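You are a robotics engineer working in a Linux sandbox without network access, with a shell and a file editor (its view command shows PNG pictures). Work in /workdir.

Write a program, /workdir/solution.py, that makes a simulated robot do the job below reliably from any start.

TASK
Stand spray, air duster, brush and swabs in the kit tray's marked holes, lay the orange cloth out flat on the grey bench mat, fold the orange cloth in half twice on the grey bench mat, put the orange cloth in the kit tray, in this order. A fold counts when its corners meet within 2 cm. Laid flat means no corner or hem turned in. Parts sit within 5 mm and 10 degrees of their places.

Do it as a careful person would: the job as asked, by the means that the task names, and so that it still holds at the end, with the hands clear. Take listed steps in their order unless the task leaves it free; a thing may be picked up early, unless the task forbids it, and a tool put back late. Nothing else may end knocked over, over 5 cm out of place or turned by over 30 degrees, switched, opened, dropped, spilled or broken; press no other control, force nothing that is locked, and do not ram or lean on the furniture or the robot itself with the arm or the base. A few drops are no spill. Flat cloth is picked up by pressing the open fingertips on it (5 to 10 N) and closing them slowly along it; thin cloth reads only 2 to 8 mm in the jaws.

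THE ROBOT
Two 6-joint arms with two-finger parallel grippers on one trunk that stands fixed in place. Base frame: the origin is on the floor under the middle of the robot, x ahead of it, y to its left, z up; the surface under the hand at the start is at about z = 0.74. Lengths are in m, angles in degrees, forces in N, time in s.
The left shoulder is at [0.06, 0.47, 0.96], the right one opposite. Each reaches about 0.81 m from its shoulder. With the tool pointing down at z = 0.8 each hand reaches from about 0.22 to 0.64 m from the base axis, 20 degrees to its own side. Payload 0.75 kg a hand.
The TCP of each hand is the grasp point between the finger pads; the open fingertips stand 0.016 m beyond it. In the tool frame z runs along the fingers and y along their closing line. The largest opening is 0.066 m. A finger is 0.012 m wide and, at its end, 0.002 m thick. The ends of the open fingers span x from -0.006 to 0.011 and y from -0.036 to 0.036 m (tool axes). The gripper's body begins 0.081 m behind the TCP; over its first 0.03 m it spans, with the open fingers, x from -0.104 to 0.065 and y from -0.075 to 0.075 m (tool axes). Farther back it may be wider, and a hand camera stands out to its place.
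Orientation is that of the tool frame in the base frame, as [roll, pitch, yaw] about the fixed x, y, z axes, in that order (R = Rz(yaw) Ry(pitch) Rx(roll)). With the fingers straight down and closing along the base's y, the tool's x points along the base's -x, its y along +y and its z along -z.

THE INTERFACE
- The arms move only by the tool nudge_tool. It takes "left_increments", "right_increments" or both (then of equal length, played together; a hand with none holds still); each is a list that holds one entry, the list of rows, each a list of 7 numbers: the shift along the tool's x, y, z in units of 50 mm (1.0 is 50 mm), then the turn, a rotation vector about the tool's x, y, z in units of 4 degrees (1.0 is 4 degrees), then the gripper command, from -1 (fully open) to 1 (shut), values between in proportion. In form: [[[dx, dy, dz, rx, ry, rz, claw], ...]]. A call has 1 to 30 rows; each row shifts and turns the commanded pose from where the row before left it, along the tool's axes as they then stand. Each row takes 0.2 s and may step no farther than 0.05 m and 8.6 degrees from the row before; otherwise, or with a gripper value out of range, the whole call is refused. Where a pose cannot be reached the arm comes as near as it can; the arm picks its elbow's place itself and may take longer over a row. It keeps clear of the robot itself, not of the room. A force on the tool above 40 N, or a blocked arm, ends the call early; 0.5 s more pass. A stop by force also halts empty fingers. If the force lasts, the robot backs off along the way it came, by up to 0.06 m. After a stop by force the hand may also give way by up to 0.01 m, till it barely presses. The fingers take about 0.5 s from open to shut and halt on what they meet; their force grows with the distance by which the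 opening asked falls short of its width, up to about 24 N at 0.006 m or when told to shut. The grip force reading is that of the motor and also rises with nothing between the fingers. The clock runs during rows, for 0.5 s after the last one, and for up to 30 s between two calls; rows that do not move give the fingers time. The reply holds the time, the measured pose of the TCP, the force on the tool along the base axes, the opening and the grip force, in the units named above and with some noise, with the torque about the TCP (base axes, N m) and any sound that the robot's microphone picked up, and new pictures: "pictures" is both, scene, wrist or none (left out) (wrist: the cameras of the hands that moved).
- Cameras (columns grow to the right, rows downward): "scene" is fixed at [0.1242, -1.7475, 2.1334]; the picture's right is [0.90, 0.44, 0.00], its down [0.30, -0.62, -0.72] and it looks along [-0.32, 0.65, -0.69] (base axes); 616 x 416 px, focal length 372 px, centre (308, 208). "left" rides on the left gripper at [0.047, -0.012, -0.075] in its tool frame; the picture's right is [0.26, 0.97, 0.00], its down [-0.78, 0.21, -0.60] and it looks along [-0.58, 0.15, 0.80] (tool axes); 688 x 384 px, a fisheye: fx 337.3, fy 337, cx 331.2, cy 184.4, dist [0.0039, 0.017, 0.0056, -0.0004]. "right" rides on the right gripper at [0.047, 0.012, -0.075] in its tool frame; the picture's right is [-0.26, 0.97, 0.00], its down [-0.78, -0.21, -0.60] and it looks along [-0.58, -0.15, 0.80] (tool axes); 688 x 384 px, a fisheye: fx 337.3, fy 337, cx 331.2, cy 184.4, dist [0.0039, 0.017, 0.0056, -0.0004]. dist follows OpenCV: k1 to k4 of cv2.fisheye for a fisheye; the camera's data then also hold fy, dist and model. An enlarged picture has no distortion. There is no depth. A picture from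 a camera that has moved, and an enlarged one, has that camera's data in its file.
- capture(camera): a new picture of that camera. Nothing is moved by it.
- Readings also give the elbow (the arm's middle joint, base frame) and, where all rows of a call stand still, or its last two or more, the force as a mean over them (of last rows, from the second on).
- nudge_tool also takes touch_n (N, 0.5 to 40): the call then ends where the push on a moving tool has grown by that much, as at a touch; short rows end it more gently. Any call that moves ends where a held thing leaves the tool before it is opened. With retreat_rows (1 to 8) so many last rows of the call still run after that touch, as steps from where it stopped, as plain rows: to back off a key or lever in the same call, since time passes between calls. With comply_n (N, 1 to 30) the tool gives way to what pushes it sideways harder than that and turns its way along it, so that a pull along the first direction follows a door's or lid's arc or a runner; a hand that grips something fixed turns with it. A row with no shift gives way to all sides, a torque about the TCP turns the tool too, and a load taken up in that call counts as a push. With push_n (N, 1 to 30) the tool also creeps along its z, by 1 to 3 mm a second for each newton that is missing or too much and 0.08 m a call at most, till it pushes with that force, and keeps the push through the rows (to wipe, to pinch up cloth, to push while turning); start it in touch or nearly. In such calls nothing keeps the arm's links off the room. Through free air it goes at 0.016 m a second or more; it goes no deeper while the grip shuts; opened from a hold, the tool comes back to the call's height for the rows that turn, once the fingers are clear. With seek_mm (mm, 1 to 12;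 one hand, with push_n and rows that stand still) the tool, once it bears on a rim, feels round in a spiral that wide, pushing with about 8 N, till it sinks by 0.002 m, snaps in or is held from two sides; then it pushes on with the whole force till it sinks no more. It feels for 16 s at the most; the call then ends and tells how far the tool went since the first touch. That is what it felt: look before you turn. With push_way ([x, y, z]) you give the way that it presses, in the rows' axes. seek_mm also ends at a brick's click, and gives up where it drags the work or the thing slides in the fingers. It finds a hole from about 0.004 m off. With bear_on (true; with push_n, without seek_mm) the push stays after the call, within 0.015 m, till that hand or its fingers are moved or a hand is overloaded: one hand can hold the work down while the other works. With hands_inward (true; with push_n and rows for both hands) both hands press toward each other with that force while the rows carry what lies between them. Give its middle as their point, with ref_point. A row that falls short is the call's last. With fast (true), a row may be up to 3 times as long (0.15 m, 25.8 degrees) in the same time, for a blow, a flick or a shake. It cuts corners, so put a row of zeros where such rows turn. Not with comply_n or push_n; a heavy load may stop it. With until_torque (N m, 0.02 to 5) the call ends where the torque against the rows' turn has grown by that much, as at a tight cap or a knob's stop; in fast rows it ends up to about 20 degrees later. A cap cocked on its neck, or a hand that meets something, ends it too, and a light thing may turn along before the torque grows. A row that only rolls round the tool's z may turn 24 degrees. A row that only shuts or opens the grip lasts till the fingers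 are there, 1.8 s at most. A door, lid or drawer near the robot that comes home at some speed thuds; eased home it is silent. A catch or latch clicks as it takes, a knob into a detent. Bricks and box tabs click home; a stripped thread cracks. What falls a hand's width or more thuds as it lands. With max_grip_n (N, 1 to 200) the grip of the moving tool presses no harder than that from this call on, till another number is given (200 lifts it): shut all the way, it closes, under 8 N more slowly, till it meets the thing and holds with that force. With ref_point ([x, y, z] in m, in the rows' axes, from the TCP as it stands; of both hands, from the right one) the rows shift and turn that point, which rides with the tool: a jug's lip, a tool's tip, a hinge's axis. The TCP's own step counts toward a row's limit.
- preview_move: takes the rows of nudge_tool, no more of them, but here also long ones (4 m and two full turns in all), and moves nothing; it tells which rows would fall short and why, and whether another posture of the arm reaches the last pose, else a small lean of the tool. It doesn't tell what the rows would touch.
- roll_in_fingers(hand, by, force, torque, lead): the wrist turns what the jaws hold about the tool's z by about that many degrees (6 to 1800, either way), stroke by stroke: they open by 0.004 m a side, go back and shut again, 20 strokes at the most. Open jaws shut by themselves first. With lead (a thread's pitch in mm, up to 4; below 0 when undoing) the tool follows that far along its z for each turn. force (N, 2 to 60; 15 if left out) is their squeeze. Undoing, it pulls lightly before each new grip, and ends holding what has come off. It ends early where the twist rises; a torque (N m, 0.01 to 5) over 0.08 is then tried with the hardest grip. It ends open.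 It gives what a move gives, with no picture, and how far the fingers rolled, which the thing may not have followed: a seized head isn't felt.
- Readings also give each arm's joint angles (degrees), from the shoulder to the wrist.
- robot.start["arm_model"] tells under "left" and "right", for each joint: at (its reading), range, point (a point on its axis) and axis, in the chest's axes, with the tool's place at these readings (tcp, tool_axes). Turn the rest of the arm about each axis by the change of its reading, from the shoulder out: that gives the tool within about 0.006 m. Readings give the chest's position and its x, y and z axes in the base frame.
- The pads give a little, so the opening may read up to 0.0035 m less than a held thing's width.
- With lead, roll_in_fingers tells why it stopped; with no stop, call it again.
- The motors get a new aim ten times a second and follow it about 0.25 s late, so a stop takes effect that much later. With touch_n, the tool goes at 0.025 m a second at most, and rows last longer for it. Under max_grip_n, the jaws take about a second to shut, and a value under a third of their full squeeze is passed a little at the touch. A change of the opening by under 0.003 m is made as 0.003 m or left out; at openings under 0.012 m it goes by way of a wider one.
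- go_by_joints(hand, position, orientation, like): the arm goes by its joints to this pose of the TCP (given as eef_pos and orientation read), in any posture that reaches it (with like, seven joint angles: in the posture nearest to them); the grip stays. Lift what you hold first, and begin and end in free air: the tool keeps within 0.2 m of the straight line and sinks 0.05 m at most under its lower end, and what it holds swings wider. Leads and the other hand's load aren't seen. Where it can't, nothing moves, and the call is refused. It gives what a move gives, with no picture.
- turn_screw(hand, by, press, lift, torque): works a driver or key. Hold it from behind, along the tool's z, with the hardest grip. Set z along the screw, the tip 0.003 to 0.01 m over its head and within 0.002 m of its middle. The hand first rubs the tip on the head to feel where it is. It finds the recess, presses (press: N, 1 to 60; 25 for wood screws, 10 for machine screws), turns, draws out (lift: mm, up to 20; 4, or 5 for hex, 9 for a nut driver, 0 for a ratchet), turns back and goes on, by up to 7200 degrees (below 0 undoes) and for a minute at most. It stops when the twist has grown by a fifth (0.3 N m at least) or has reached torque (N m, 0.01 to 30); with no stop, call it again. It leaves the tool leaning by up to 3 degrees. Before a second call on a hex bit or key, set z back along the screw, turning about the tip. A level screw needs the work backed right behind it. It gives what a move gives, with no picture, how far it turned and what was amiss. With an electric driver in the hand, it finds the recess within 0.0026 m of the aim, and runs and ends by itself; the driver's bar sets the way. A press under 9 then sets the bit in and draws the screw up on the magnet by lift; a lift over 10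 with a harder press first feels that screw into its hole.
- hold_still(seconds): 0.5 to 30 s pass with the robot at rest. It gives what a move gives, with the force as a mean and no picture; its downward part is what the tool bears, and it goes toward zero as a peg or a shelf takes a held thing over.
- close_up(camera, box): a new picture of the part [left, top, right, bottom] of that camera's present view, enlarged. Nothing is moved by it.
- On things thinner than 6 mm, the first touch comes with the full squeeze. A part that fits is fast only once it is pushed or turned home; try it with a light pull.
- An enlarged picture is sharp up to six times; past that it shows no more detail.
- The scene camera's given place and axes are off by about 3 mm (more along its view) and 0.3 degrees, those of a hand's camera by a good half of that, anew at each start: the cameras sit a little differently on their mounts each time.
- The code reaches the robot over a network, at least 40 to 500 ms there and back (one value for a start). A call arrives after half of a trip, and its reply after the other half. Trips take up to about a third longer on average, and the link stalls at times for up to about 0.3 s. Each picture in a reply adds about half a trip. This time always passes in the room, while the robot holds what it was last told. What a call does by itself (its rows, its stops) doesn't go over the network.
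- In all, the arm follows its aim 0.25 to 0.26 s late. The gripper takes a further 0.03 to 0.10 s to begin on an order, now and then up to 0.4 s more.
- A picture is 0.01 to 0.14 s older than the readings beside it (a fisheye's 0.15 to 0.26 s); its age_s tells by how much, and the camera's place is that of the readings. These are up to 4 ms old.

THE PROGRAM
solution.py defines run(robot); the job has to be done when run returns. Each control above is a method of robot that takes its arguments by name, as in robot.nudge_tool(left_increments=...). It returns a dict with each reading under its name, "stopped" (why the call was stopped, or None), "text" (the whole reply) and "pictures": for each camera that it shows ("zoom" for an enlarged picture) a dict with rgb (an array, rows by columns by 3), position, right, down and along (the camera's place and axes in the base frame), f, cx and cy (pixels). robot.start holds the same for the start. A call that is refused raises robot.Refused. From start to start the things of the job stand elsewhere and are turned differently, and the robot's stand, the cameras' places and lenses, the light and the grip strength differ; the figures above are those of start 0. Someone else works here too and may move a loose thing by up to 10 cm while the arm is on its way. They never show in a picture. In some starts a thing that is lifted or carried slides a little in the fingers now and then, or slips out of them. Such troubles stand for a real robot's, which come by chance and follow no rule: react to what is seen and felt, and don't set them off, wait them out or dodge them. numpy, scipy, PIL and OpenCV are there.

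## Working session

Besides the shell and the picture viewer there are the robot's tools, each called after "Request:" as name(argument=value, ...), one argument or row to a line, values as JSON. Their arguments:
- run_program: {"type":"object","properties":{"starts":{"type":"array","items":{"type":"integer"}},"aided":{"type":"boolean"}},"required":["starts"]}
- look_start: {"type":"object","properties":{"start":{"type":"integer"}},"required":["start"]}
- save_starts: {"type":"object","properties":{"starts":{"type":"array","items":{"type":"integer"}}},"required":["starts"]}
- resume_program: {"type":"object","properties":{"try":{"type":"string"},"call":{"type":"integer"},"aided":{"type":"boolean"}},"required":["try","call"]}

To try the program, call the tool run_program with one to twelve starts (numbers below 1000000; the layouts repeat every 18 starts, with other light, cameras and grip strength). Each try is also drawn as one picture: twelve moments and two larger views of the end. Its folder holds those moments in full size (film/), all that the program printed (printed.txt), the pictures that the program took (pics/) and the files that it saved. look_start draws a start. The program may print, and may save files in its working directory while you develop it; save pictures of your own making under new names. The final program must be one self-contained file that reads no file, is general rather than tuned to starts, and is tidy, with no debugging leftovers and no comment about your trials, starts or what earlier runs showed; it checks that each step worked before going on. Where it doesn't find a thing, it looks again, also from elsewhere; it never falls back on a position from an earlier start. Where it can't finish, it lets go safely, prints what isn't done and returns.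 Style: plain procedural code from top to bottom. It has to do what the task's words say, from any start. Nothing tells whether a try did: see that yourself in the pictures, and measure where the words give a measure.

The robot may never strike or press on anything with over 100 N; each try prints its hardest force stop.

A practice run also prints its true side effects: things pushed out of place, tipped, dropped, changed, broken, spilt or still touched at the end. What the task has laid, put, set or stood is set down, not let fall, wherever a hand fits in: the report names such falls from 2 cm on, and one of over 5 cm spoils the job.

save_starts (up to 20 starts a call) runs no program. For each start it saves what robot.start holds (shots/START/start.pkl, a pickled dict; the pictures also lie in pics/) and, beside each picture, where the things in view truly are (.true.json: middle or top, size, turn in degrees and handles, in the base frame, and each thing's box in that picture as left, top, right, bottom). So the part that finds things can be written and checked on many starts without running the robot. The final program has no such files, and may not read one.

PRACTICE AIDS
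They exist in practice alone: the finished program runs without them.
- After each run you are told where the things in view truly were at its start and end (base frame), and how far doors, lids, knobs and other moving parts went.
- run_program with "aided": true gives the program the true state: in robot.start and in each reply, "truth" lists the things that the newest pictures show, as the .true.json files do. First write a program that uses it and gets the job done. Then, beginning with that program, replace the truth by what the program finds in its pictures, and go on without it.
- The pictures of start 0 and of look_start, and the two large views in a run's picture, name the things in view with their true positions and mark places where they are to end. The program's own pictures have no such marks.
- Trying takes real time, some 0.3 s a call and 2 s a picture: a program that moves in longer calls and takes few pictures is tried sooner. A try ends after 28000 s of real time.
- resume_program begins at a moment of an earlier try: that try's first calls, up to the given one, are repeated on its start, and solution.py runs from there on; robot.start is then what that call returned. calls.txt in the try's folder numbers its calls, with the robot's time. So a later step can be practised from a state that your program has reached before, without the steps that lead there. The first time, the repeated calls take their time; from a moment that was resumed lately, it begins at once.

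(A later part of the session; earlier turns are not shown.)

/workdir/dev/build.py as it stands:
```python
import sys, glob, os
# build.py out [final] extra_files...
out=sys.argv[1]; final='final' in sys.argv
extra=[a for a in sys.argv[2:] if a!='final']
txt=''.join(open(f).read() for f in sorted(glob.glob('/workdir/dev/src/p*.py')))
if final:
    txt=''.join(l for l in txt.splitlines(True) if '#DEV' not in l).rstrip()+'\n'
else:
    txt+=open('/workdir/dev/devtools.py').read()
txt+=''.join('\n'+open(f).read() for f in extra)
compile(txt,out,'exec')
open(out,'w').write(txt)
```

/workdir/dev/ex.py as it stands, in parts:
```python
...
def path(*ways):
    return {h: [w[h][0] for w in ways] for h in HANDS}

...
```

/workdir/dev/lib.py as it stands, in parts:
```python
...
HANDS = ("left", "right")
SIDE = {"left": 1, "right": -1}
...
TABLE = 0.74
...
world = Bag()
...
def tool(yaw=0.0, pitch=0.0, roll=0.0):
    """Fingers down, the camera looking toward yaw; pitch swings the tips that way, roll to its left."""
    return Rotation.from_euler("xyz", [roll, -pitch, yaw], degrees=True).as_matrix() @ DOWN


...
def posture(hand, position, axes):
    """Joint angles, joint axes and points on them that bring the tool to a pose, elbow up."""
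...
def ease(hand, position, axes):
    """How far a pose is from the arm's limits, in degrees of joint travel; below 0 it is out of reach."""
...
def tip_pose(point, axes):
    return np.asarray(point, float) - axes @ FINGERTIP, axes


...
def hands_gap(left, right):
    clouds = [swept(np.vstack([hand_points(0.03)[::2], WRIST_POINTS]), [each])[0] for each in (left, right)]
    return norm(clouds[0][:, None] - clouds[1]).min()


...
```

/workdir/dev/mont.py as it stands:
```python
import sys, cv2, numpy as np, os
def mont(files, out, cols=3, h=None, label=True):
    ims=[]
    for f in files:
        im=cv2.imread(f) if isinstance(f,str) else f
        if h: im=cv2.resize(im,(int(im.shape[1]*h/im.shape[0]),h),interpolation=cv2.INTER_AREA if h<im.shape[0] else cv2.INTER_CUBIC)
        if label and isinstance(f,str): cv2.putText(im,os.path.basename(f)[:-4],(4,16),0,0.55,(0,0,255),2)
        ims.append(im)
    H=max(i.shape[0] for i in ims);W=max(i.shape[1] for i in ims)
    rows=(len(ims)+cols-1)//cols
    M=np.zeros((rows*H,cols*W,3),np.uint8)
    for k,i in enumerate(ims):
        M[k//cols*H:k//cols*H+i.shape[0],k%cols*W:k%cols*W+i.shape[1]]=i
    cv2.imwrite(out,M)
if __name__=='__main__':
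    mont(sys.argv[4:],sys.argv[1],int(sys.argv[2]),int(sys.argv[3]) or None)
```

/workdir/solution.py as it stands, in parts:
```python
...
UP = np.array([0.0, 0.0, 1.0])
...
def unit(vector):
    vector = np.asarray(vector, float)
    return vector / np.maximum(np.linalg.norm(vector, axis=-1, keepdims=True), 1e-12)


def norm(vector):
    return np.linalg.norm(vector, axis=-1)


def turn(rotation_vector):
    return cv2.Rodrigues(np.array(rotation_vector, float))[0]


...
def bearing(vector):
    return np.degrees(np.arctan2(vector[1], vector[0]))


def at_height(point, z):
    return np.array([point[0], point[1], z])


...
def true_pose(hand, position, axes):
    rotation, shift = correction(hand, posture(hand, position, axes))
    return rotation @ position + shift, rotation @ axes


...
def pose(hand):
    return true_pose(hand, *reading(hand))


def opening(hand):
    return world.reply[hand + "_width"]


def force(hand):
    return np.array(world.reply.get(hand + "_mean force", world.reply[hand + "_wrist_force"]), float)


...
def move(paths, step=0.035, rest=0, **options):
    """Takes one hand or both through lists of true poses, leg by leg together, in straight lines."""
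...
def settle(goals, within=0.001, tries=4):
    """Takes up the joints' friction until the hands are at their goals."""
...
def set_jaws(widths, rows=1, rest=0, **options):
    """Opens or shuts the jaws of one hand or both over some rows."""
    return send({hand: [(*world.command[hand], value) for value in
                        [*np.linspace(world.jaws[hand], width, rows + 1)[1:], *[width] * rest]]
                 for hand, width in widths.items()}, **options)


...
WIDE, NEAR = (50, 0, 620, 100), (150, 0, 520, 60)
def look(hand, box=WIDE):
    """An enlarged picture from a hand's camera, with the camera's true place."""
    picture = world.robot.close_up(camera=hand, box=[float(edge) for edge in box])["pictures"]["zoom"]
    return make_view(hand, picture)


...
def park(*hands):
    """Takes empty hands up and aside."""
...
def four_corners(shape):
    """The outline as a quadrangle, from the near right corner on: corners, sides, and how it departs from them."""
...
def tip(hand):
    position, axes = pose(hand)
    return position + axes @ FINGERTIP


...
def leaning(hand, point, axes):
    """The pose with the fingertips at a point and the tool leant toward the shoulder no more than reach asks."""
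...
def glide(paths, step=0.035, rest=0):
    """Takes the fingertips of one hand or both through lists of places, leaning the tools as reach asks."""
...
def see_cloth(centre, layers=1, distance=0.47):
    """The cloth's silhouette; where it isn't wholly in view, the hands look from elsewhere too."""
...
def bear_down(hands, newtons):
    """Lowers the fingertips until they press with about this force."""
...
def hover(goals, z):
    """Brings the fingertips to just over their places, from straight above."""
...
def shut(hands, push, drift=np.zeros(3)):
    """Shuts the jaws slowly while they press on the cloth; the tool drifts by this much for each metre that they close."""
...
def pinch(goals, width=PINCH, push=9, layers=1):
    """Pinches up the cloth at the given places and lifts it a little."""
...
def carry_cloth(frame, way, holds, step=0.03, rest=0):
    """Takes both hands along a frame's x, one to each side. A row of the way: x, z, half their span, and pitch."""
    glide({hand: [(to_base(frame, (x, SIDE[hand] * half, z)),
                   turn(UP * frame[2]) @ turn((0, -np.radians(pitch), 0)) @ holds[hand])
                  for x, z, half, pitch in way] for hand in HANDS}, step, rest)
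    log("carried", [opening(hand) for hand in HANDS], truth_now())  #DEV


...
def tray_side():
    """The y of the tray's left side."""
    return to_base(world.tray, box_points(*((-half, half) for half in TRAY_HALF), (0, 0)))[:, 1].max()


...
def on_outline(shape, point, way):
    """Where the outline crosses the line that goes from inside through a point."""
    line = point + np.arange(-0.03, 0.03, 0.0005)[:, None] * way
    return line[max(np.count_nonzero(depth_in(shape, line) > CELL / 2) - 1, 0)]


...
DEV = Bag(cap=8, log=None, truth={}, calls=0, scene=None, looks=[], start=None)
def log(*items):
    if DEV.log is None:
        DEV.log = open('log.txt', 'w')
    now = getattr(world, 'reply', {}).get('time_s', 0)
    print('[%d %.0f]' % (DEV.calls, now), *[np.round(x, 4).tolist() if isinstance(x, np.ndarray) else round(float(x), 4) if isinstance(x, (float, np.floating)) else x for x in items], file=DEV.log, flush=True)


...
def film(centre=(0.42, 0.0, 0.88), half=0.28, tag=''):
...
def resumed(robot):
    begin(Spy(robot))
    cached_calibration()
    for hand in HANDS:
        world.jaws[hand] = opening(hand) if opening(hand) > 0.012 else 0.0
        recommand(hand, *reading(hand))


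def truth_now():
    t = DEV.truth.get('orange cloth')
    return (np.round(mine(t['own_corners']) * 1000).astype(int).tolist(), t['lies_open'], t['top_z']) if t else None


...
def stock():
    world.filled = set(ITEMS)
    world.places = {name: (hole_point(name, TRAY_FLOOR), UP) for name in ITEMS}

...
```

```bash
cd /workdir; cat dev/an31.py | head -40; cat dev/off.py; grep -n "def hand_points" -A22 dev/src/p45_room.py; grep -n "^WIDE\|^NEAR\|^CAMERA\|def look" -A1 dev/src/p30_look.py; cat dev/looks.py
```

```text
import sys; sys.path.insert(0,'/workdir/dev')
from off import *
world.error={h:np.zeros(17) for h in HANDS}
def show(frame,way,holds):
    for x,z,half,pitch in way:
        out=[];P=[]
        for hand in HANDS:
            p=to_base(frame,(x,SIDE[hand]*half,z)); ax=turn(UP*frame[2])@turn((0,-np.radians(pitch),0))@holds[hand]
            g=tip_pose(p,ax); l=leaning(hand,p,ax); P.append(l)
            pts=swept(np.vstack([hand_points(0.035),WRIST_POINTS]),[l])[0]
            plat=np.maximum(pts[:,0]-PLATFORM_FRONT,np.maximum(pts[:,2]-PLATFORM_Z[1],PLATFORM_Z[0]-pts[:,2])).min()
            out.append('%s %s ease %.0f leaned %.0f J5 %.0f low %.3f plat %.3f'%(hand[0],p[:2].round(2),ease(hand,*g),np.degrees(norm(turn_between(ax,l[1]))),posture(hand,*l).angles[4],pts[:,2].min(),plat))
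        print('x %.3f z %.3f p %d'%(x,z,pitch),' | '.join(out),'gap %.3f'%hands_gap(*P))
print('fold2')
holds = {hand: tool(90 * SIDE[hand], -pitch) for hand, pitch in zip(HANDS, (12, 8))}
for y in (0.04,0.12):
  show((0.48,y,0),[(0.085,0.92,.068,0),(0.085,0.92,.068,20),(0.05,0.885,.068,20),(-.055,.795,.068,40),(-.1,.775,.068,50),(-.1,.775,.068,60)],holds)
print('fold1 swapped')
holds={hand: tool(-90 * SIDE[hand], 8) for hand in HANDS}
for y in (0.08,0.135):
  show((0.42,y,np.pi/2),[(0.1,0.91,.146,0),(0.065,0.875,.146,0),(-0.04,.785,.146,20),(-.085,.76,.146,0),(-.085,.76,.146,20),(-.085,.76,.146,40)],holds)
print('fold1 as is')
show((0.42,0.08,-np.pi/2),[(-0.1,0.91,.146,0),(.085,.76,.146,0)],holds)
show((0.42,0.16,-np.pi/2),[(-0.1,0.91,.146,0),(.085,.76,.146,0)],holds)
print('=========== fold1 toward robot')
holds={hand: tool(-90 * SIDE[hand], 8) for hand in HANDS}
for y in (0.0,0.13):
  show((0.0,y,0),[(0.43,0.745,.146,0),(0.55,0.91,.146,0),(0.515,0.875,.146,15),(0.45,.82,.146,30),(0.41,.785,.146,45),(.365,.765,.146,55)],holds)
print('=========== fold2 tandem')
for lr,ll in ((12,8),(20,8),(25,0),(30,0)):
  holds={'left':tool(90,-ll),'right':tool(90,lr)}
  print(lr,ll)
  for y in (0.0,0.13):
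    show((0.43,y,-np.pi/2),[(0,0.8,.063,0),(0,0.92,.063,0)],holds)
    show((0.48,y,-np.pi/4),[(0,0.92,.063,0)],holds)
    show((0.48,max(y-.01,.04),0),[(0.085,0.92,.063,10),(0.05,0.885,.063,20),(-.055,.795,.063,40),(-.1,.775,.063,52)],holds)
import os, sys, glob, pickle
os.system('cd /workdir && python3 dev/build.py dev/lib.py')
sys.path.insert(0, '/workdir/dev')
from lib import *
import lib
from mont import mont
DEV.offline = True
def raw(f):
    d = pickle.load(open(f, 'rb')); d['picture']['rgb'] = cv2.imdecode(d['png'], 1)[..., ::-1].copy(); return d
def load_view(f, state=None):
    d = raw(f)
    st = d['state']
    if state is not None: st = dict(st, error=state[0], mat=state[1], tray=state[2])
    if st.get('cast') is None: st.pop('cast', 0)
    for k, v in st.items(): setattr(world, k, v)
    world.reply = d['reply']; DEV.truth = d['truth']
    v = make_view(d['camera'], d['picture']); v.name = os.path.basename(f)[:-4]; v.raw = d['picture']['rgb']; v.tag = d['tag']
    return v
def hand_looks(run):
    return [f for f in sorted(glob.glob('/workdir/runs/%s/looks/*.pkl' % run)) if 'scene' not in f]
def survey_views(run):
    st = pickle.load(open('/workdir/runs/%s/cal.pkl' % run, 'rb'))
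    V = [load_view(f, st) for f in hand_looks(run)[:14]]
    world.cast = {hand: np.median([mat_colour(view) for view in V if view.hand == hand], 0) for hand in HANDS}
    return V
def bgr(v): return np.ascontiguousarray(v.raw[..., ::-1])
def dots(im, v, P, col=(0, 0, 255), r=1):
    for u in project(v, np.asarray(P).reshape(-1, 3)):
        if abs(u).max() < 5000: cv2.circle(im, (int(round(u[0] * 16)), int(round(u[1] * 16))), int(r * 16), col, -1, cv2.LINE_AA, 4)
TRUE = {'spray': 'screen spray bottle', 'air duster': 'air duster can', 'brush': 'keyboard brush', 'swabs': 'swab tube'}
17:def hand_points(width):
18-    fingers = FINGER_POINTS + [0, width / 2, 0]
19-    return np.vstack([fingers, fingers * [1, -1, 1], HAND_POINTS])
20-
21-
22-def item_points(name, place):
23-    """Points round an item's foot and its middle."""
24-    foot, axis = place
25-    first = unit(np.cross(axis, (0.6, 0.8, 0.01)))
26-    ring = np.array([turn(axis * angle) @ first for angle in np.arange(8) * np.pi / 4]) * ITEMS[name].radius
27-    return np.vstack([foot + ring + height * axis for height in (0, 0.025, 0.05)])
28-
29-
30-def cloth_votes(views, points):
31-    """The share of the views that show the cloth's colour at each point, of those that see it, and how many do."""
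32-    seen = orange = 0.0
33-    for view in views:
34-        pixels = project(view, points)
35-        clear = sample(view.clear, pixels) > 0.99
36-        seen, orange = seen + clear, orange + (clear & (sample(tint(view, "cloth"), pixels) > 1))
37-    return orange / np.maximum(seen, 1), seen
38-
39-
6:WIDE, NEAR = (50, 0, 620, 100), (150, 0, 520, 60)
7-
--
9:def look(hand, box=WIDE):
10-    """An enlarged picture from a hand's camera, with the camera's true place."""
# looks.py run cols size calls...   montage of saved looks
import sys, glob, pickle, cv2, numpy as np
cols,size=int(sys.argv[1]),int(sys.argv[2]); ims=[]; run=None
for a in sys.argv[3:]:
    if 'start' in a: run=a; continue
    fs=sorted(glob.glob('/workdir/runs/%s/looks/*.pkl'%run))
    if '-' in a:
        lo,hi=a.split(':')[0].split('-'); cam=a.split(':')[1] if ':' in a else ''
        fs=[f for f in fs if int(lo)<=int(f.split('/')[-1][:4])<=int(hi) and cam in f.split('/')[-1]]
    else: fs=[f for f in fs if int(f.split('/')[-1][:4])==int(a)]
    for f in fs:
        d=pickle.load(open(f,'rb')); im=cv2.imdecode(d['png'],1)
        if im.shape[1]>im.shape[0]:
            c=(im.shape[1]-im.shape[0])//2; im=im[:,c:c+im.shape[0]]
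        im=cv2.resize(im,(size,size),interpolation=cv2.INTER_AREA)
        cv2.putText(im,'%s %s %s'%(run.split('start')[1],f.split('/')[-1][:6],d.get('tag','')),(4,16),0,0.5,(0,255,255),1,cv2.LINE_AA); ims.append(im)
ims+=[np.zeros_like(ims[0])]*(-len(ims)%cols)
cv2.imwrite('/workdir/pics/m.png',np.vstack([np.hstack(ims[i:i+cols]) for i in range(0,len(ims),cols)]))
```

```bash
cd /workdir; cat > dev/an33.py <<'EOF'
import sys; sys.path.insert(0,'/workdir/dev')
from off import *
world.error={h:np.zeros(17) for h in HANDS}
for y in (0.08,0.135):
  for ll,lr in ((18,8),(8,8),(8,15),(4,20),(0,22),(25,8),(35,0),(40,0)):
    P=[];out=[]
    for hand,lean,yy in (('left',ll,y+.0785-.009),('right',lr,y-.0785+.013)):
        g=tip_pose((0.42,yy,TABLE+.004),tool(90*SIDE[hand],-lean)); P.append(g)
        out.append('%s ease %.0f %s'%(hand,ease(hand,*g),posture(hand,*g).angles.round()))
    print(y,ll,lr,out,'gap %.3f'%hands_gap(*P))
EOF
python3 dev/an33.py; sed -n 1,16p dev/src/p45_room.py; sed -n 1,40p dev/src/p30_look.py
```

```text
0.08 18 8 ['left ease 21 [ -35.  -42.   87.  -25.   36. -105.]', 'right ease 8 [ 51. -17.  35.   5.  66. 139.]'] gap 0.055
0.08 8 8 ['left ease 29 [ -39.  -40.   81.   -9.   44. -122.]', 'right ease 8 [ 51. -17.  35.   5.  66. 139.]'] gap 0.035
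0.08 8 15 ['left ease 29 [ -39.  -40.   81.   -9.   44. -122.]', 'right ease 13 [ 50. -22.  46.  12.  55. 134.]'] gap 0.049
0.08 4 20 ['left ease 29 [ -40.  -39.   78.   -4.   48. -127.]', 'right ease 16 [ 49. -24.  52.  18.  48. 128.]'] gap 0.053
0.08 0 22 ['left ease 28 [ -41.  -37.   75.    0.   52. -131.]', 'right ease 16 [ 48. -25.  54.  20.  46. 126.]'] gap 0.051
0.08 25 8 ['left ease 19 [-32. -42.  91. -40.  34. -90.]', 'right ease 8 [ 51. -17.  35.   5.  66. 139.]'] gap 0.070
0.08 35 0 ['left ease 20 [-28. -41.  95. -62.  35. -66.]', 'right ease -3 [ 53.  -7.  15.   0.  82. 143.]'] gap 0.078
0.08 40 0 ['left ease 22 [-26. -40.  96. -72.  37. -55.]', 'right ease -3 [ 53.  -7.  15.   0.  82. 143.]'] gap 0.088
0.135 18 8 ['left ease 20 [-29. -45.  95. -28.  35. -96.]', 'right ease -35 [ 55.   0.   0.   5.  83. 144.]'] gap 0.055
0.135 8 8 ['left ease 25 [ -33.  -44.   90.  -10.   40. -115.]', 'right ease -35 [ 55.   0.   0.   5.  83. 144.]'] gap 0.035
0.135 8 15 ['left ease 25 [ -33.  -44.   90.  -10.   40. -115.]', 'right ease -2 [ 53.  -7.  16.  10.  69. 141.]'] gap 0.049
0.135 4 20 ['left ease 28 [ -34.  -43.   88.   -5.   43. -121.]', 'right ease 4 [ 52. -13.  29.  14.  59. 136.]'] gap 0.053
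0.135 0 22 ['left ease 32 [ -36.  -42.   85.    0.   47. -126.]', 'right ease 6 [ 52. -15.  33.  16.  55. 134.]'] gap 0.051
0.135 25 8 ['left ease 19 [-25. -45.  98. -43.  34. -80.]', 'right ease -35 [ 55.   0.   0.   5.  83. 144.]'] gap 0.070
0.135 35 0 ['left ease 22 [-21. -43. 100. -63.  37. -58.]', 'right ease -60 [ 56.   0.   0.   0.  90. 146.]'] gap 0.078
0.135 40 0 ['left ease 25 [-19. -42. 101. -71.  40. -49.]', 'right ease -60 [ 56.   0.   0.   0.  90. 146.]'] gap 0.088
# ---------------------------------------------------------------- what is in the way

HEAP_CELL = 0.005


def box_points(xs, ys, zs):
    return np.array(list(product(*(np.linspace(low, high, int((high - low) / 0.016) + 2) for low, high in (xs, ys, zs)))))


HAND_POINTS = np.vstack([box_points((-0.03, 0.03), (-0.075, 0.075), (-0.09, -0.076)),
                         box_points((0.043, 0.068), (-0.025, 0.025), (-0.085, -0.072)),
                         box_points((-0.117, -0.06), (-0.025, 0.025), (-0.11, -0.097))])
FINGER_POINTS = np.array([FINGER[corner] + share * (FINGER[corner + 4] - FINGER[corner])
                          for corner in range(4) for share in np.linspace(0, 1, 7)])


# ---------------------------------------------------------------- pictures

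# Corners of a finger in the tool's axes; y counts outward from its pad.
FINGER = np.array([(x, y, z) for xs, ys, z in (((-0.002, 0.009), (0, 0.003), TIP), ((-0.03, 0.034), (0, 0.03), -0.047))
                   for x in xs for y in ys])
WIDE, NEAR = (50, 0, 620, 100), (150, 0, 520, 60)


def look(hand, box=WIDE):
    """An enlarged picture from a hand's camera, with the camera's true place."""
    picture = world.robot.close_up(camera=hand, box=[float(edge) for edge in box])["pictures"]["zoom"]
    return make_view(hand, picture)


def make_view(hand, picture):
    left, _, right = np.linalg.svd(np.column_stack([picture["right"], picture["down"], picture["along"]]))
    view = Bag(hand=hand, f=picture["f"], centre=np.array([picture["cx"], picture["cy"]]) - 0.5,
               read=(np.array(picture["position"], float), left @ right), tool=reading(hand),
               arm=posture(hand, *reading(hand)), play=np.zeros(6), marks=[], tints={})
    view.rgb = cv2.GaussianBlur(np.asarray(picture["rgb"], np.float32), (0, 0), 0.7)
    logs = np.log(view.rgb + 12)
    view.grey, view.light = view.rgb.mean(2), logs.mean(2)
    view.blueness = logs[..., 2] - logs[..., 0]
    view.greenness = logs[..., 1] - (logs[..., 0] + logs[..., 2]) / 2
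    fingers = np.zeros(view.grey.shape, np.uint8)
    view.position, view.axes = view.read
    for side in (-1, 1):
        corners = view.tool[0] + ((FINGER + [0, opening(hand) / 2, 0]) * [1, side, 1]) @ view.tool[1].T
        cv2.fillConvexPoly(fingers, cv2.convexHull(np.round(project(view, corners)).astype(np.int32)), 1)
    view.clear = (cv2.distanceTransform(1 - fingers, cv2.DIST_L2, 3) > 0.035 * view.f).astype(np.float32)
    place_view(view)
    return view


def place_view(view):
    rotation, shift = correction(view.hand, view.arm, view.play)
    error, (position, axes) = world.error[view.hand], view.read
    view.position = rotation @ (position + axes @ error[11:14]) + shift
    view.axes = rotation @ axes @ turn(error[14:17])
```

```bash
cd /workdir; cat > dev/e22.py <<'EOF'
def both():
    look('left', NEAR)
    p = tip('left')
    view = DEV.obs
    world.robot.close_up(camera='right', box=DEV.box)


def run(robot):
    resumed(robot)
    stock()
    shape = see_cloth((0.42, 0.06), 2)
    corners = four_corners(shape).corners
    along = unit(corners[1:3].sum(0) - corners[::3].sum(0))
    across = np.cross(UP, along)
    for shift, lean, height in ((-0.075, 8, 0.0065), (0.075, 35, 0.002), (0.0, 18, 0.005)):
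        opened = on_outline(shape, corners[2:].mean(0) + shift * along, across)
        axes = turn(UP * np.radians(bearing(along))) @ tool(90, -lean)
        world.jaws['left'] = 0.042
        glide({'right': [(at_height(tip('right'), 0.9), pose('right')[1]), (np.array([0.33, -0.05, 0.9]), tool(50, 10))]})
        hover({'left': (opened + 0.022 * across, axes)}, TABLE + 0.002)
        bear_down(['left'], 3)
        z0 = tip('left')[2]
        log('touch', (tip('left') - opened) * 1000, force('left'))
        obs = at_height(opened - 0.10 * along - 0.085 * across, TABLE + 0.035)
        obs[0] = max(obs[0], 0.29)
        glide({'right': [(obs + 0.05 * UP, tool(bearing(opened - obs), 25)), (obs, tool(bearing(opened - obs), 25))]}, rest=1)
        log('gap', hands_gap(pose('left'), pose('right')))
        DEV.obs, DEV.box = None, (230, 20, 430, 220)
        DEV.box = [float(x) for x in DEV.box]
        settle({'left': tip_pose(at_height(opened + 0.02 * across, z0 + height), axes)}, 0.0007)
        log('up', (tip('left') - at_height(opened, z0)) * 1000, force('left'))
        both()
        for step in (-0.016, -0.010, -0.010):
            position, ax = true_pose('left', *world.command['left'])
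            move({'left': [(position + step * across + UP * (z0 + height - tip('left')[2]), ax)]}, 0.006)
            log('slid', (tip('left') - at_height(opened, z0)) * 1000, force('left'), truth_now())
            both()
        position, ax = true_pose('left', *world.command['left'])
        move({'left': [(position + 0.02 * across + 0.002 * UP, ax), (position + 0.03 * across + 0.03 * UP, ax)]}, 0.008)
        both()
    glide({'right': [(at_height(tip('right'), 0.9), pose('right')[1]), (np.array([0.33, -0.05, 0.9]), tool(50, 10))]})
    see_cloth((0.42, 0.06), 2)
EOF
python3 dev/build.py solution.py dev/e22.py
```

```text
(no output)
```

Request:
resume_program(
  try="033_start4",
  call=305,
  aided=true,
)

```text
start 4: the program ran to its end; ended at 500 s after 79 calls; force stops 0; side effects: none; picture: runs/048_start4/film.png
truly, at the start (base frame, m): screen spray bottle middle [0.259, 0.098, 0.795], turned 136.0 degrees; air duster can middle [0.602, 0.207, 0.802], turned -110.0 degrees; keyboard brush middle [0.29, 0.163, 0.788], turned -58.0 degrees; swab tube middle [0.378, 0.142, 0.783], turned -144.0 degrees; orange cloth middle [0.449, -0.031, 0.759], its own corners [[0.348, 0.009, 0.767], [0.433, -0.053, 0.743], [0.527, -0.183, 0.748], [0.535, 0.1, 0.745]], 38% lying open; grey bench mat top [0.484, -0.048, 0.74], turned -90.0 degrees; kit tray top [0.315, -0.29, 0.744], turned -90.0 degrees; kit tray middle [0.355, -0.29, 0.757], turned -90.0 degrees
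truly, at the end (base frame, m): screen spray bottle middle [0.473, -0.211, 0.799], turned 98.0 degrees; air duster can middle [0.471, -0.267, 0.806], turned -105.0 degrees; keyboard brush middle [0.471, -0.323, 0.792], turned -67.0 degrees; swab tube middle [0.471, -0.371, 0.787], turned -132.0 degrees; orange cloth middle [0.401, 0.062, 0.747], its own corners [[0.245, 0.138, 0.755], [0.247, 0.132, 0.747], [0.559, 0.123, 0.743], [0.554, 0.142, 0.743]], 49% lying open; grey bench mat top [0.484, -0.048, 0.74], turned -90.0 degrees; kit tray top [0.315, -0.29, 0.744], turned -90.0 degrees; kit tray middle [0.355, -0.29, 0.757], turned -90.0 degrees
```

```bash
cd /workdir; R=$(ls runs | tail -1); echo $R; cat runs/$R/log.txt | cut -c1-220; python3 dev/looks.py 5 380 $R 12-200:left; cp pics/m.png pics/m1.png; python3 dev/looks.py 5 380 $R 12-200:right
```

```text
048_start4
[5 429] SEEN cover 0.51 mid [405, 60] sides [316, 151, 314, 153] diag [347, 351] bends [85, 85, 69, 82] dent 1 bulge 7 turn 0 
[5 429]   TRUE 0.51 top 0.759 sides [4, 318, 18, 317] diag [319, 316] [[246, 134, 756], [247, 130, 748], [565, 118, 744], [563, 136, 743]] 
[9 440] touch [-0.6499, 23.726, 1.4699] [-2.6, 4.9, 12.0]
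[10 442] gap 0.0506
[14 445] up [0.2335, 18.5984, 6.6196] [2.5, -1.9, -2.1]
[17 447] slid [1.9233, 3.0778, 14.3816] [-2.0, 2.2, 0.2] ([[246, 134, 756], [247, 130, 748], [565, 118, 744], [563, 136, 743]], 0.51, 0.759)
[20 449] slid [2.097, -6.4732, 7.8968] [-1.6, 3.5, 2.0] ([[246, 135, 756], [247, 130, 748], [565, 118, 744], [563, 136, 743]], 0.51, 0.759)
[23 450] slid [3.7199, -15.9088, 6.174] [-1.5, 4.5, 2.2] ([[250, 135, 756], [250, 130, 748], [565, 119, 744], [562, 138, 743]], 0.5, 0.758)
[32 461] touch [-2.3749, 23.3881, 4.1027] [-14.6, 11.0, 21.6]
[33 463] gap 0.1053
[37 466] up [3.2418, 20.7933, 0.4539] [1.3, 4.0, 5.7]
[40 468] slid [-8.0859, 0.7879, 0.2006] [-3.1, 1.0, 2.0] ([[247, 135, 755], [249, 130, 748], [565, 118, 744], [560, 138, 743]], 0.5, 0.758)
[43 470] slid [-8.0818, -9.655, 1.3542] [-2.1, 1.5, 0.8] ([[247, 135, 755], [249, 130, 748], [564, 119, 743], [557, 138, 743]], 0.49, 0.763)
[46 471] slid [-6.2831, -18.9758, 2.1726] [-3.3, 1.8, 0.7] ([[248, 136, 754], [250, 130, 747], [562, 120, 743], [552, 136, 743]], 0.48, 0.768)
[55 480] touch [-1.4062, 24.0496, 2.5575] [-5.9, 5.9, 14.2]
[56 482] gap 0.0924
[60 485] up [-0.1611, 19.8299, 2.2077] [0.0, -0.1, -0.8]
[63 487] slid [1.5747, 6.0097, 10.1773] [-1.8, 1.1, -0.3] ([[247, 136, 755], [250, 130, 747], [562, 120, 743], [556, 139, 743]], 0.49, 0.763)
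[66 488] slid [2.5416, -3.8865, 6.668] [-2.1, 2.0, 0.5] ([[248, 136, 755], [250, 130, 747], [562, 120, 743], [557, 139, 743]], 0.49, 0.763)
[69 490] slid [3.2911, -13.2619, 5.9049] [-2.6, 3.1, 0.4] ([[249, 137, 754], [250, 131, 747], [562, 120, 743], [557, 139, 743]], 0.49, 0.764)
[78 500] SEEN cover 0.50 mid [404, 57] sides [317, 154, 308, 155] diag [344, 353] bends [80, 88, 72, 86] dent 8 bulge 4 turn 0 
[78 500]   TRUE 0.49 top 0.762 sides [6, 312, 20, 309] diag [314, 307] [[248, 136, 755], [250, 130, 747], [562, 120, 743], [557, 139, 743]] 
```

View /workdir/pics/m.png

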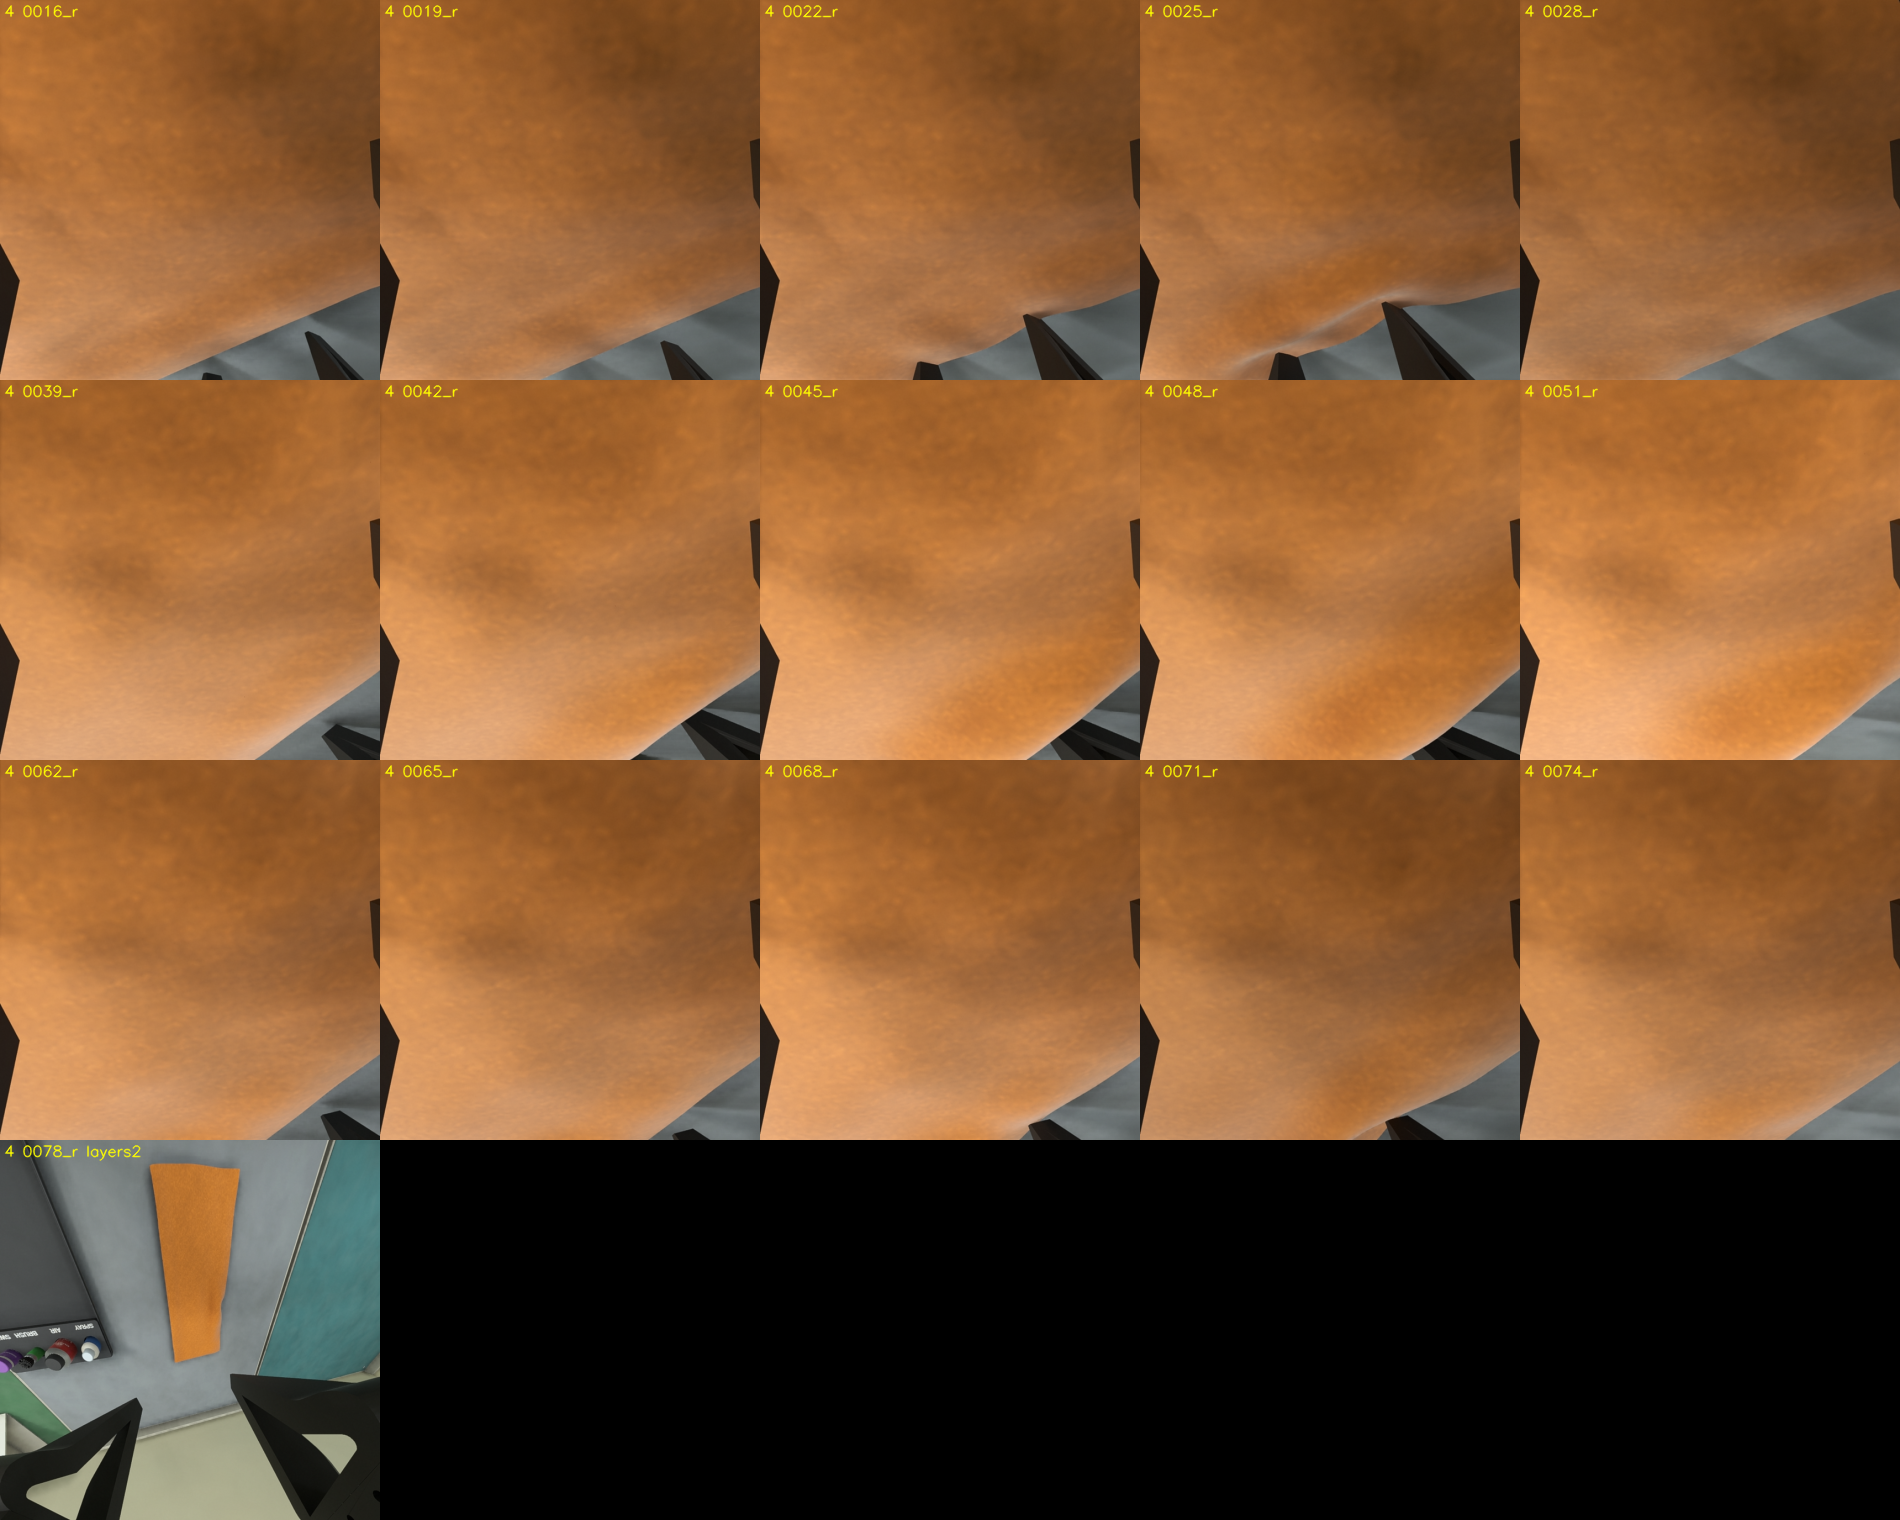

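View /workdir/pics/m1.png

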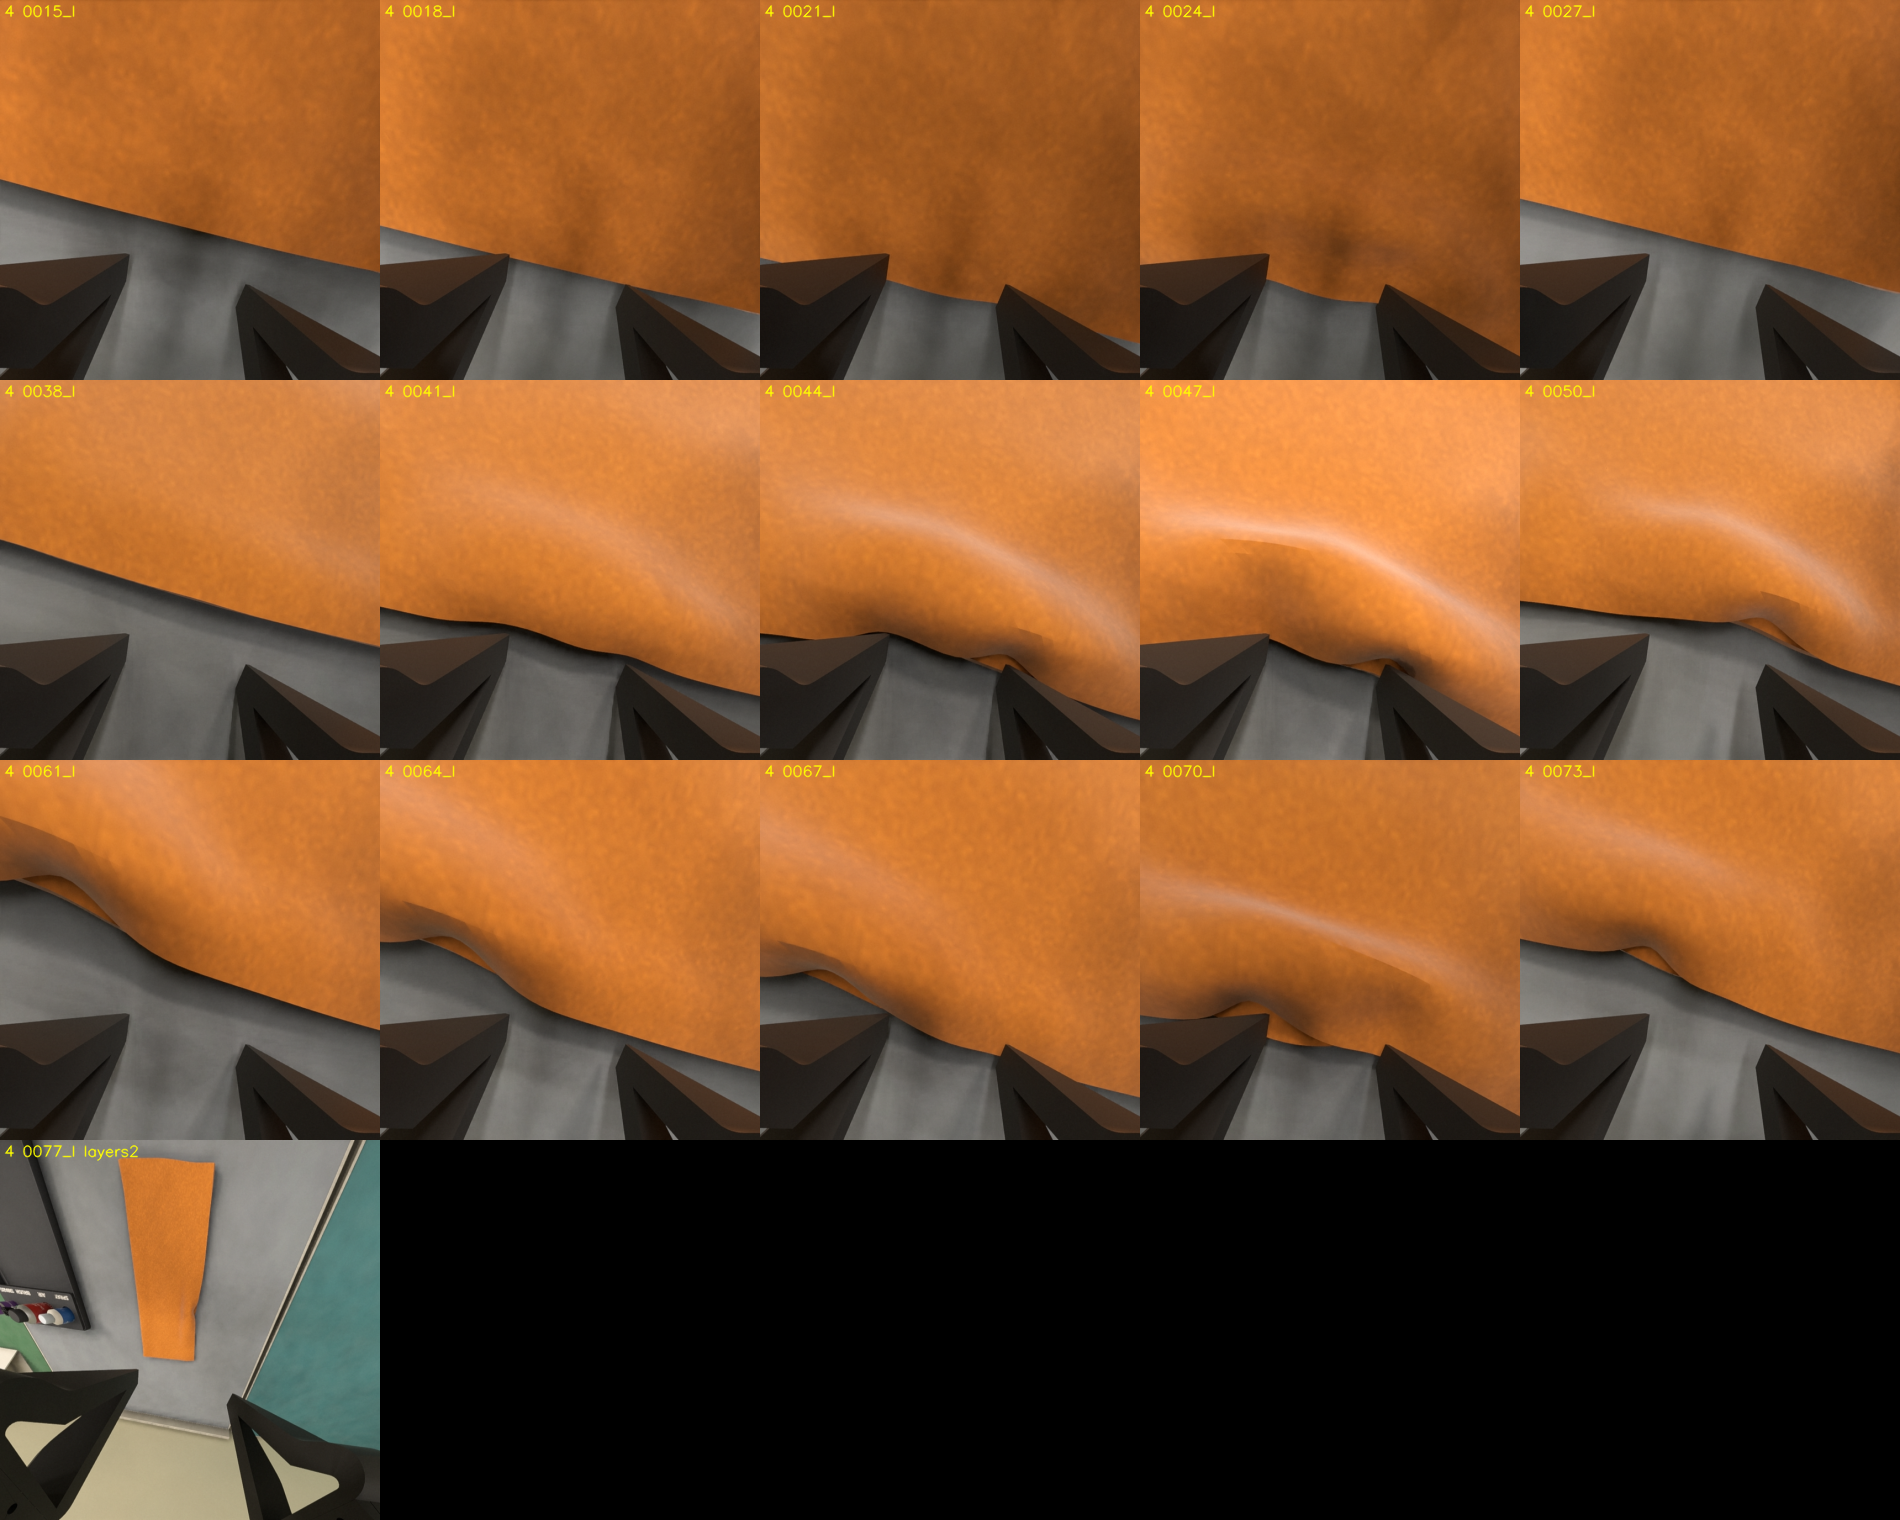

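```bash
cd /workdir
cat > dev/e23.py <<'EOF'
def withdraw(hands, width=0.035):
    for hand in hands:
        world.jaws[hand] = max(opening(hand), 0.008)
    set_jaws({hand: width for hand in hands}, rows=round(width / 0.007))
    glide({hand: [(tip(hand) - 0.05 * pose(hand)[1][:, 2] + 0.005 * UP, pose(hand)[1])] for hand in hands}, 0.015)


def run(robot):
    resumed(robot)
    stock()
    shape = see_cloth((0.42, 0.06), 2)
    corners = four_corners(shape).corners
    along = unit(corners[1:3].sum(0) - corners[::3].sum(0))
    across = np.cross(UP, along)
    closed = on_outline(shape, corners[:2].mean(0), -across) + 0.001 * along
    opened = on_outline(shape, corners[2:].mean(0), across) + 0.001 * along
    holds = {hand: tool(90 * SIDE[hand], -pitch) for hand, pitch in zip(HANDS, (12, 16))}
    axes = {hand: turn(UP * np.radians(bearing(along))) @ holds[hand] for hand in HANDS}
    world.jaws['left'] = 0.04
    hover({'left': (opened + 0.05 * across, axes['left'])}, TABLE + 0.004)
    bear_down(['left'], 4)
    z0 = tip('left')[2]
    log('touch', z0, force('left'))
    glide({'left': [(at_height(opened + 0.06 * across, TABLE + 0.05), axes['left'])]}, 0.02)
    pinch({'right': (closed + 0.013 * across, axes['right'])}, 0.047, layers=2)
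    glide({'right': [(at_height(closed + 0.018 * across, TABLE + 0.05), axes['right'])]}, 0.012)
    settle({'right': tip_pose(at_height(closed + 0.018 * across, TABLE + 0.05), axes['right'])}, 0.003)
    log('after lift', tip('right'), truth_now())
    look('left', WIDE)
    for out, up in ((0.045, 0.03), (0.035, 0.017), (0.022, 0.010), (0.008, 0.008), (-0.008, 0.008), (-0.024, 0.008)):
        settle({'left': tip_pose(at_height(opened + out * across, z0 + up), axes['left'])}, tries=1)
        log('slid', (tip('left') - at_height(opened, z0)) * 1000, force('left'), truth_now())
        if out < 0.03: look('left', WIDE)
    bear_down(['left'], 9)
    log('down', (tip('left') - at_height(opened, z0)) * 1000, force('left'), hands_gap(pose('left'), pose('right')))
    look('left', WIDE)
    shut(['left'], 9)
    log('left', opening('left'), opening('right'), truth_now())
    look('left', WIDE)
    points = {hand: tip(hand) for hand in HANDS}
    glide({'left': [(tip('left') + 0.05 * UP + 0.004 * across, axes['left'])]}, 0.012)
    look('left', WIDE)
    here = (*(points["left"] + points["right"])[:2] / 2, np.radians(bearing(along)))
    half = norm((points["left"] - points["right"])[:2]) / 2 + 0.008
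    log('half', half)
    carry_cloth(here, [(0, 0.84, half, 0), (0, 0.92, half, 0)], holds, 0.025)
    there = (0.45, max(0.04, tray_side() + 0.2), 0.0)
    carry_cloth(there, [(0.085, 0.92, half, 5)], holds, rest=3)
    look('left', WIDE)
    film((0.55, there[1], 0.85), 0.15, tag="hang2")
    carry_cloth(there, [(0.05, 0.885, half, 10), (-0.055, 0.795, half, 15), (-0.10, 0.772, half, 15)], holds, 0.025)
    look('left', WIDE)
    withdraw(HANDS)
    shape = see_cloth((0.43, there[1]), 3, 0.34)
    park('left')
    world.jaws['right'] = 0.05
    ax = leaning('right', at_height(shape.middle, TABLE + 0.02), tool(0, 8))[1]
    hover({'right': (shape.middle, ax)}, TABLE + 0.03)
    bear_down(['right'], 3)
    log('stroke', tip('right'), force('right'), truth_now())
    for k in range(5):
        position, axes = true_pose('right', *world.command['right'])
        move({'right': [(position + [-0.009, 0, 0], axes)]}, 0.01)
        look('right', NEAR)
        log('stroke', tip('right'), force('right'), truth_now())
    glide({'right': [(tip('right') + 0.06 * UP, ax)]}, 0.02)
    see_cloth((0.40, there[1]), 3, 0.34)
EOF
python3 dev/build.py solution.py dev/e23.py
```

```text
(no output)
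```

Request:
resume_program(
  try="033_start4",
  call=305,
  aided=true,
)

```text
start 4: the program ran to its end; ended at 518 s after 79 calls; force stops 0; side effects: none; picture: runs/049_start4/film.png
truly, at the start (base frame, m): screen spray bottle middle [0.259, 0.098, 0.795], turned 136.0 degrees; air duster can middle [0.602, 0.207, 0.802], turned -110.0 degrees; keyboard brush middle [0.29, 0.163, 0.788], turned -58.0 degrees; swab tube middle [0.378, 0.142, 0.783], turned -144.0 degrees; orange cloth middle [0.449, -0.031, 0.759], its own corners [[0.348, 0.009, 0.767], [0.433, -0.053, 0.743], [0.527, -0.183, 0.748], [0.535, 0.1, 0.745]], 38% lying open; grey bench mat top [0.484, -0.048, 0.74], turned -90.0 degrees; kit tray top [0.315, -0.29, 0.744], turned -90.0 degrees; kit tray middle [0.355, -0.29, 0.757], turned -90.0 degrees
truly, at the end (base frame, m): screen spray bottle middle [0.473, -0.211, 0.799], turned 98.0 degrees; air duster can middle [0.471, -0.267, 0.806], turned -105.0 degrees; keyboard brush middle [0.471, -0.323, 0.792], turned -67.0 degrees; swab tube middle [0.471, -0.371, 0.787], turned -132.0 degrees; orange cloth middle [0.417, 0.014, 0.754], its own corners [[0.469, 0.119, 0.743], [0.445, -0.014, 0.743], [0.489, 0.052, 0.743], [0.48, 0.096, 0.746]], 31% lying open; grey bench mat top [0.484, -0.048, 0.74], turned -90.0 degrees; kit tray top [0.315, -0.29, 0.744], turned -90.0 degrees; kit tray middle [0.355, -0.29, 0.757], turned -90.0 degrees
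```

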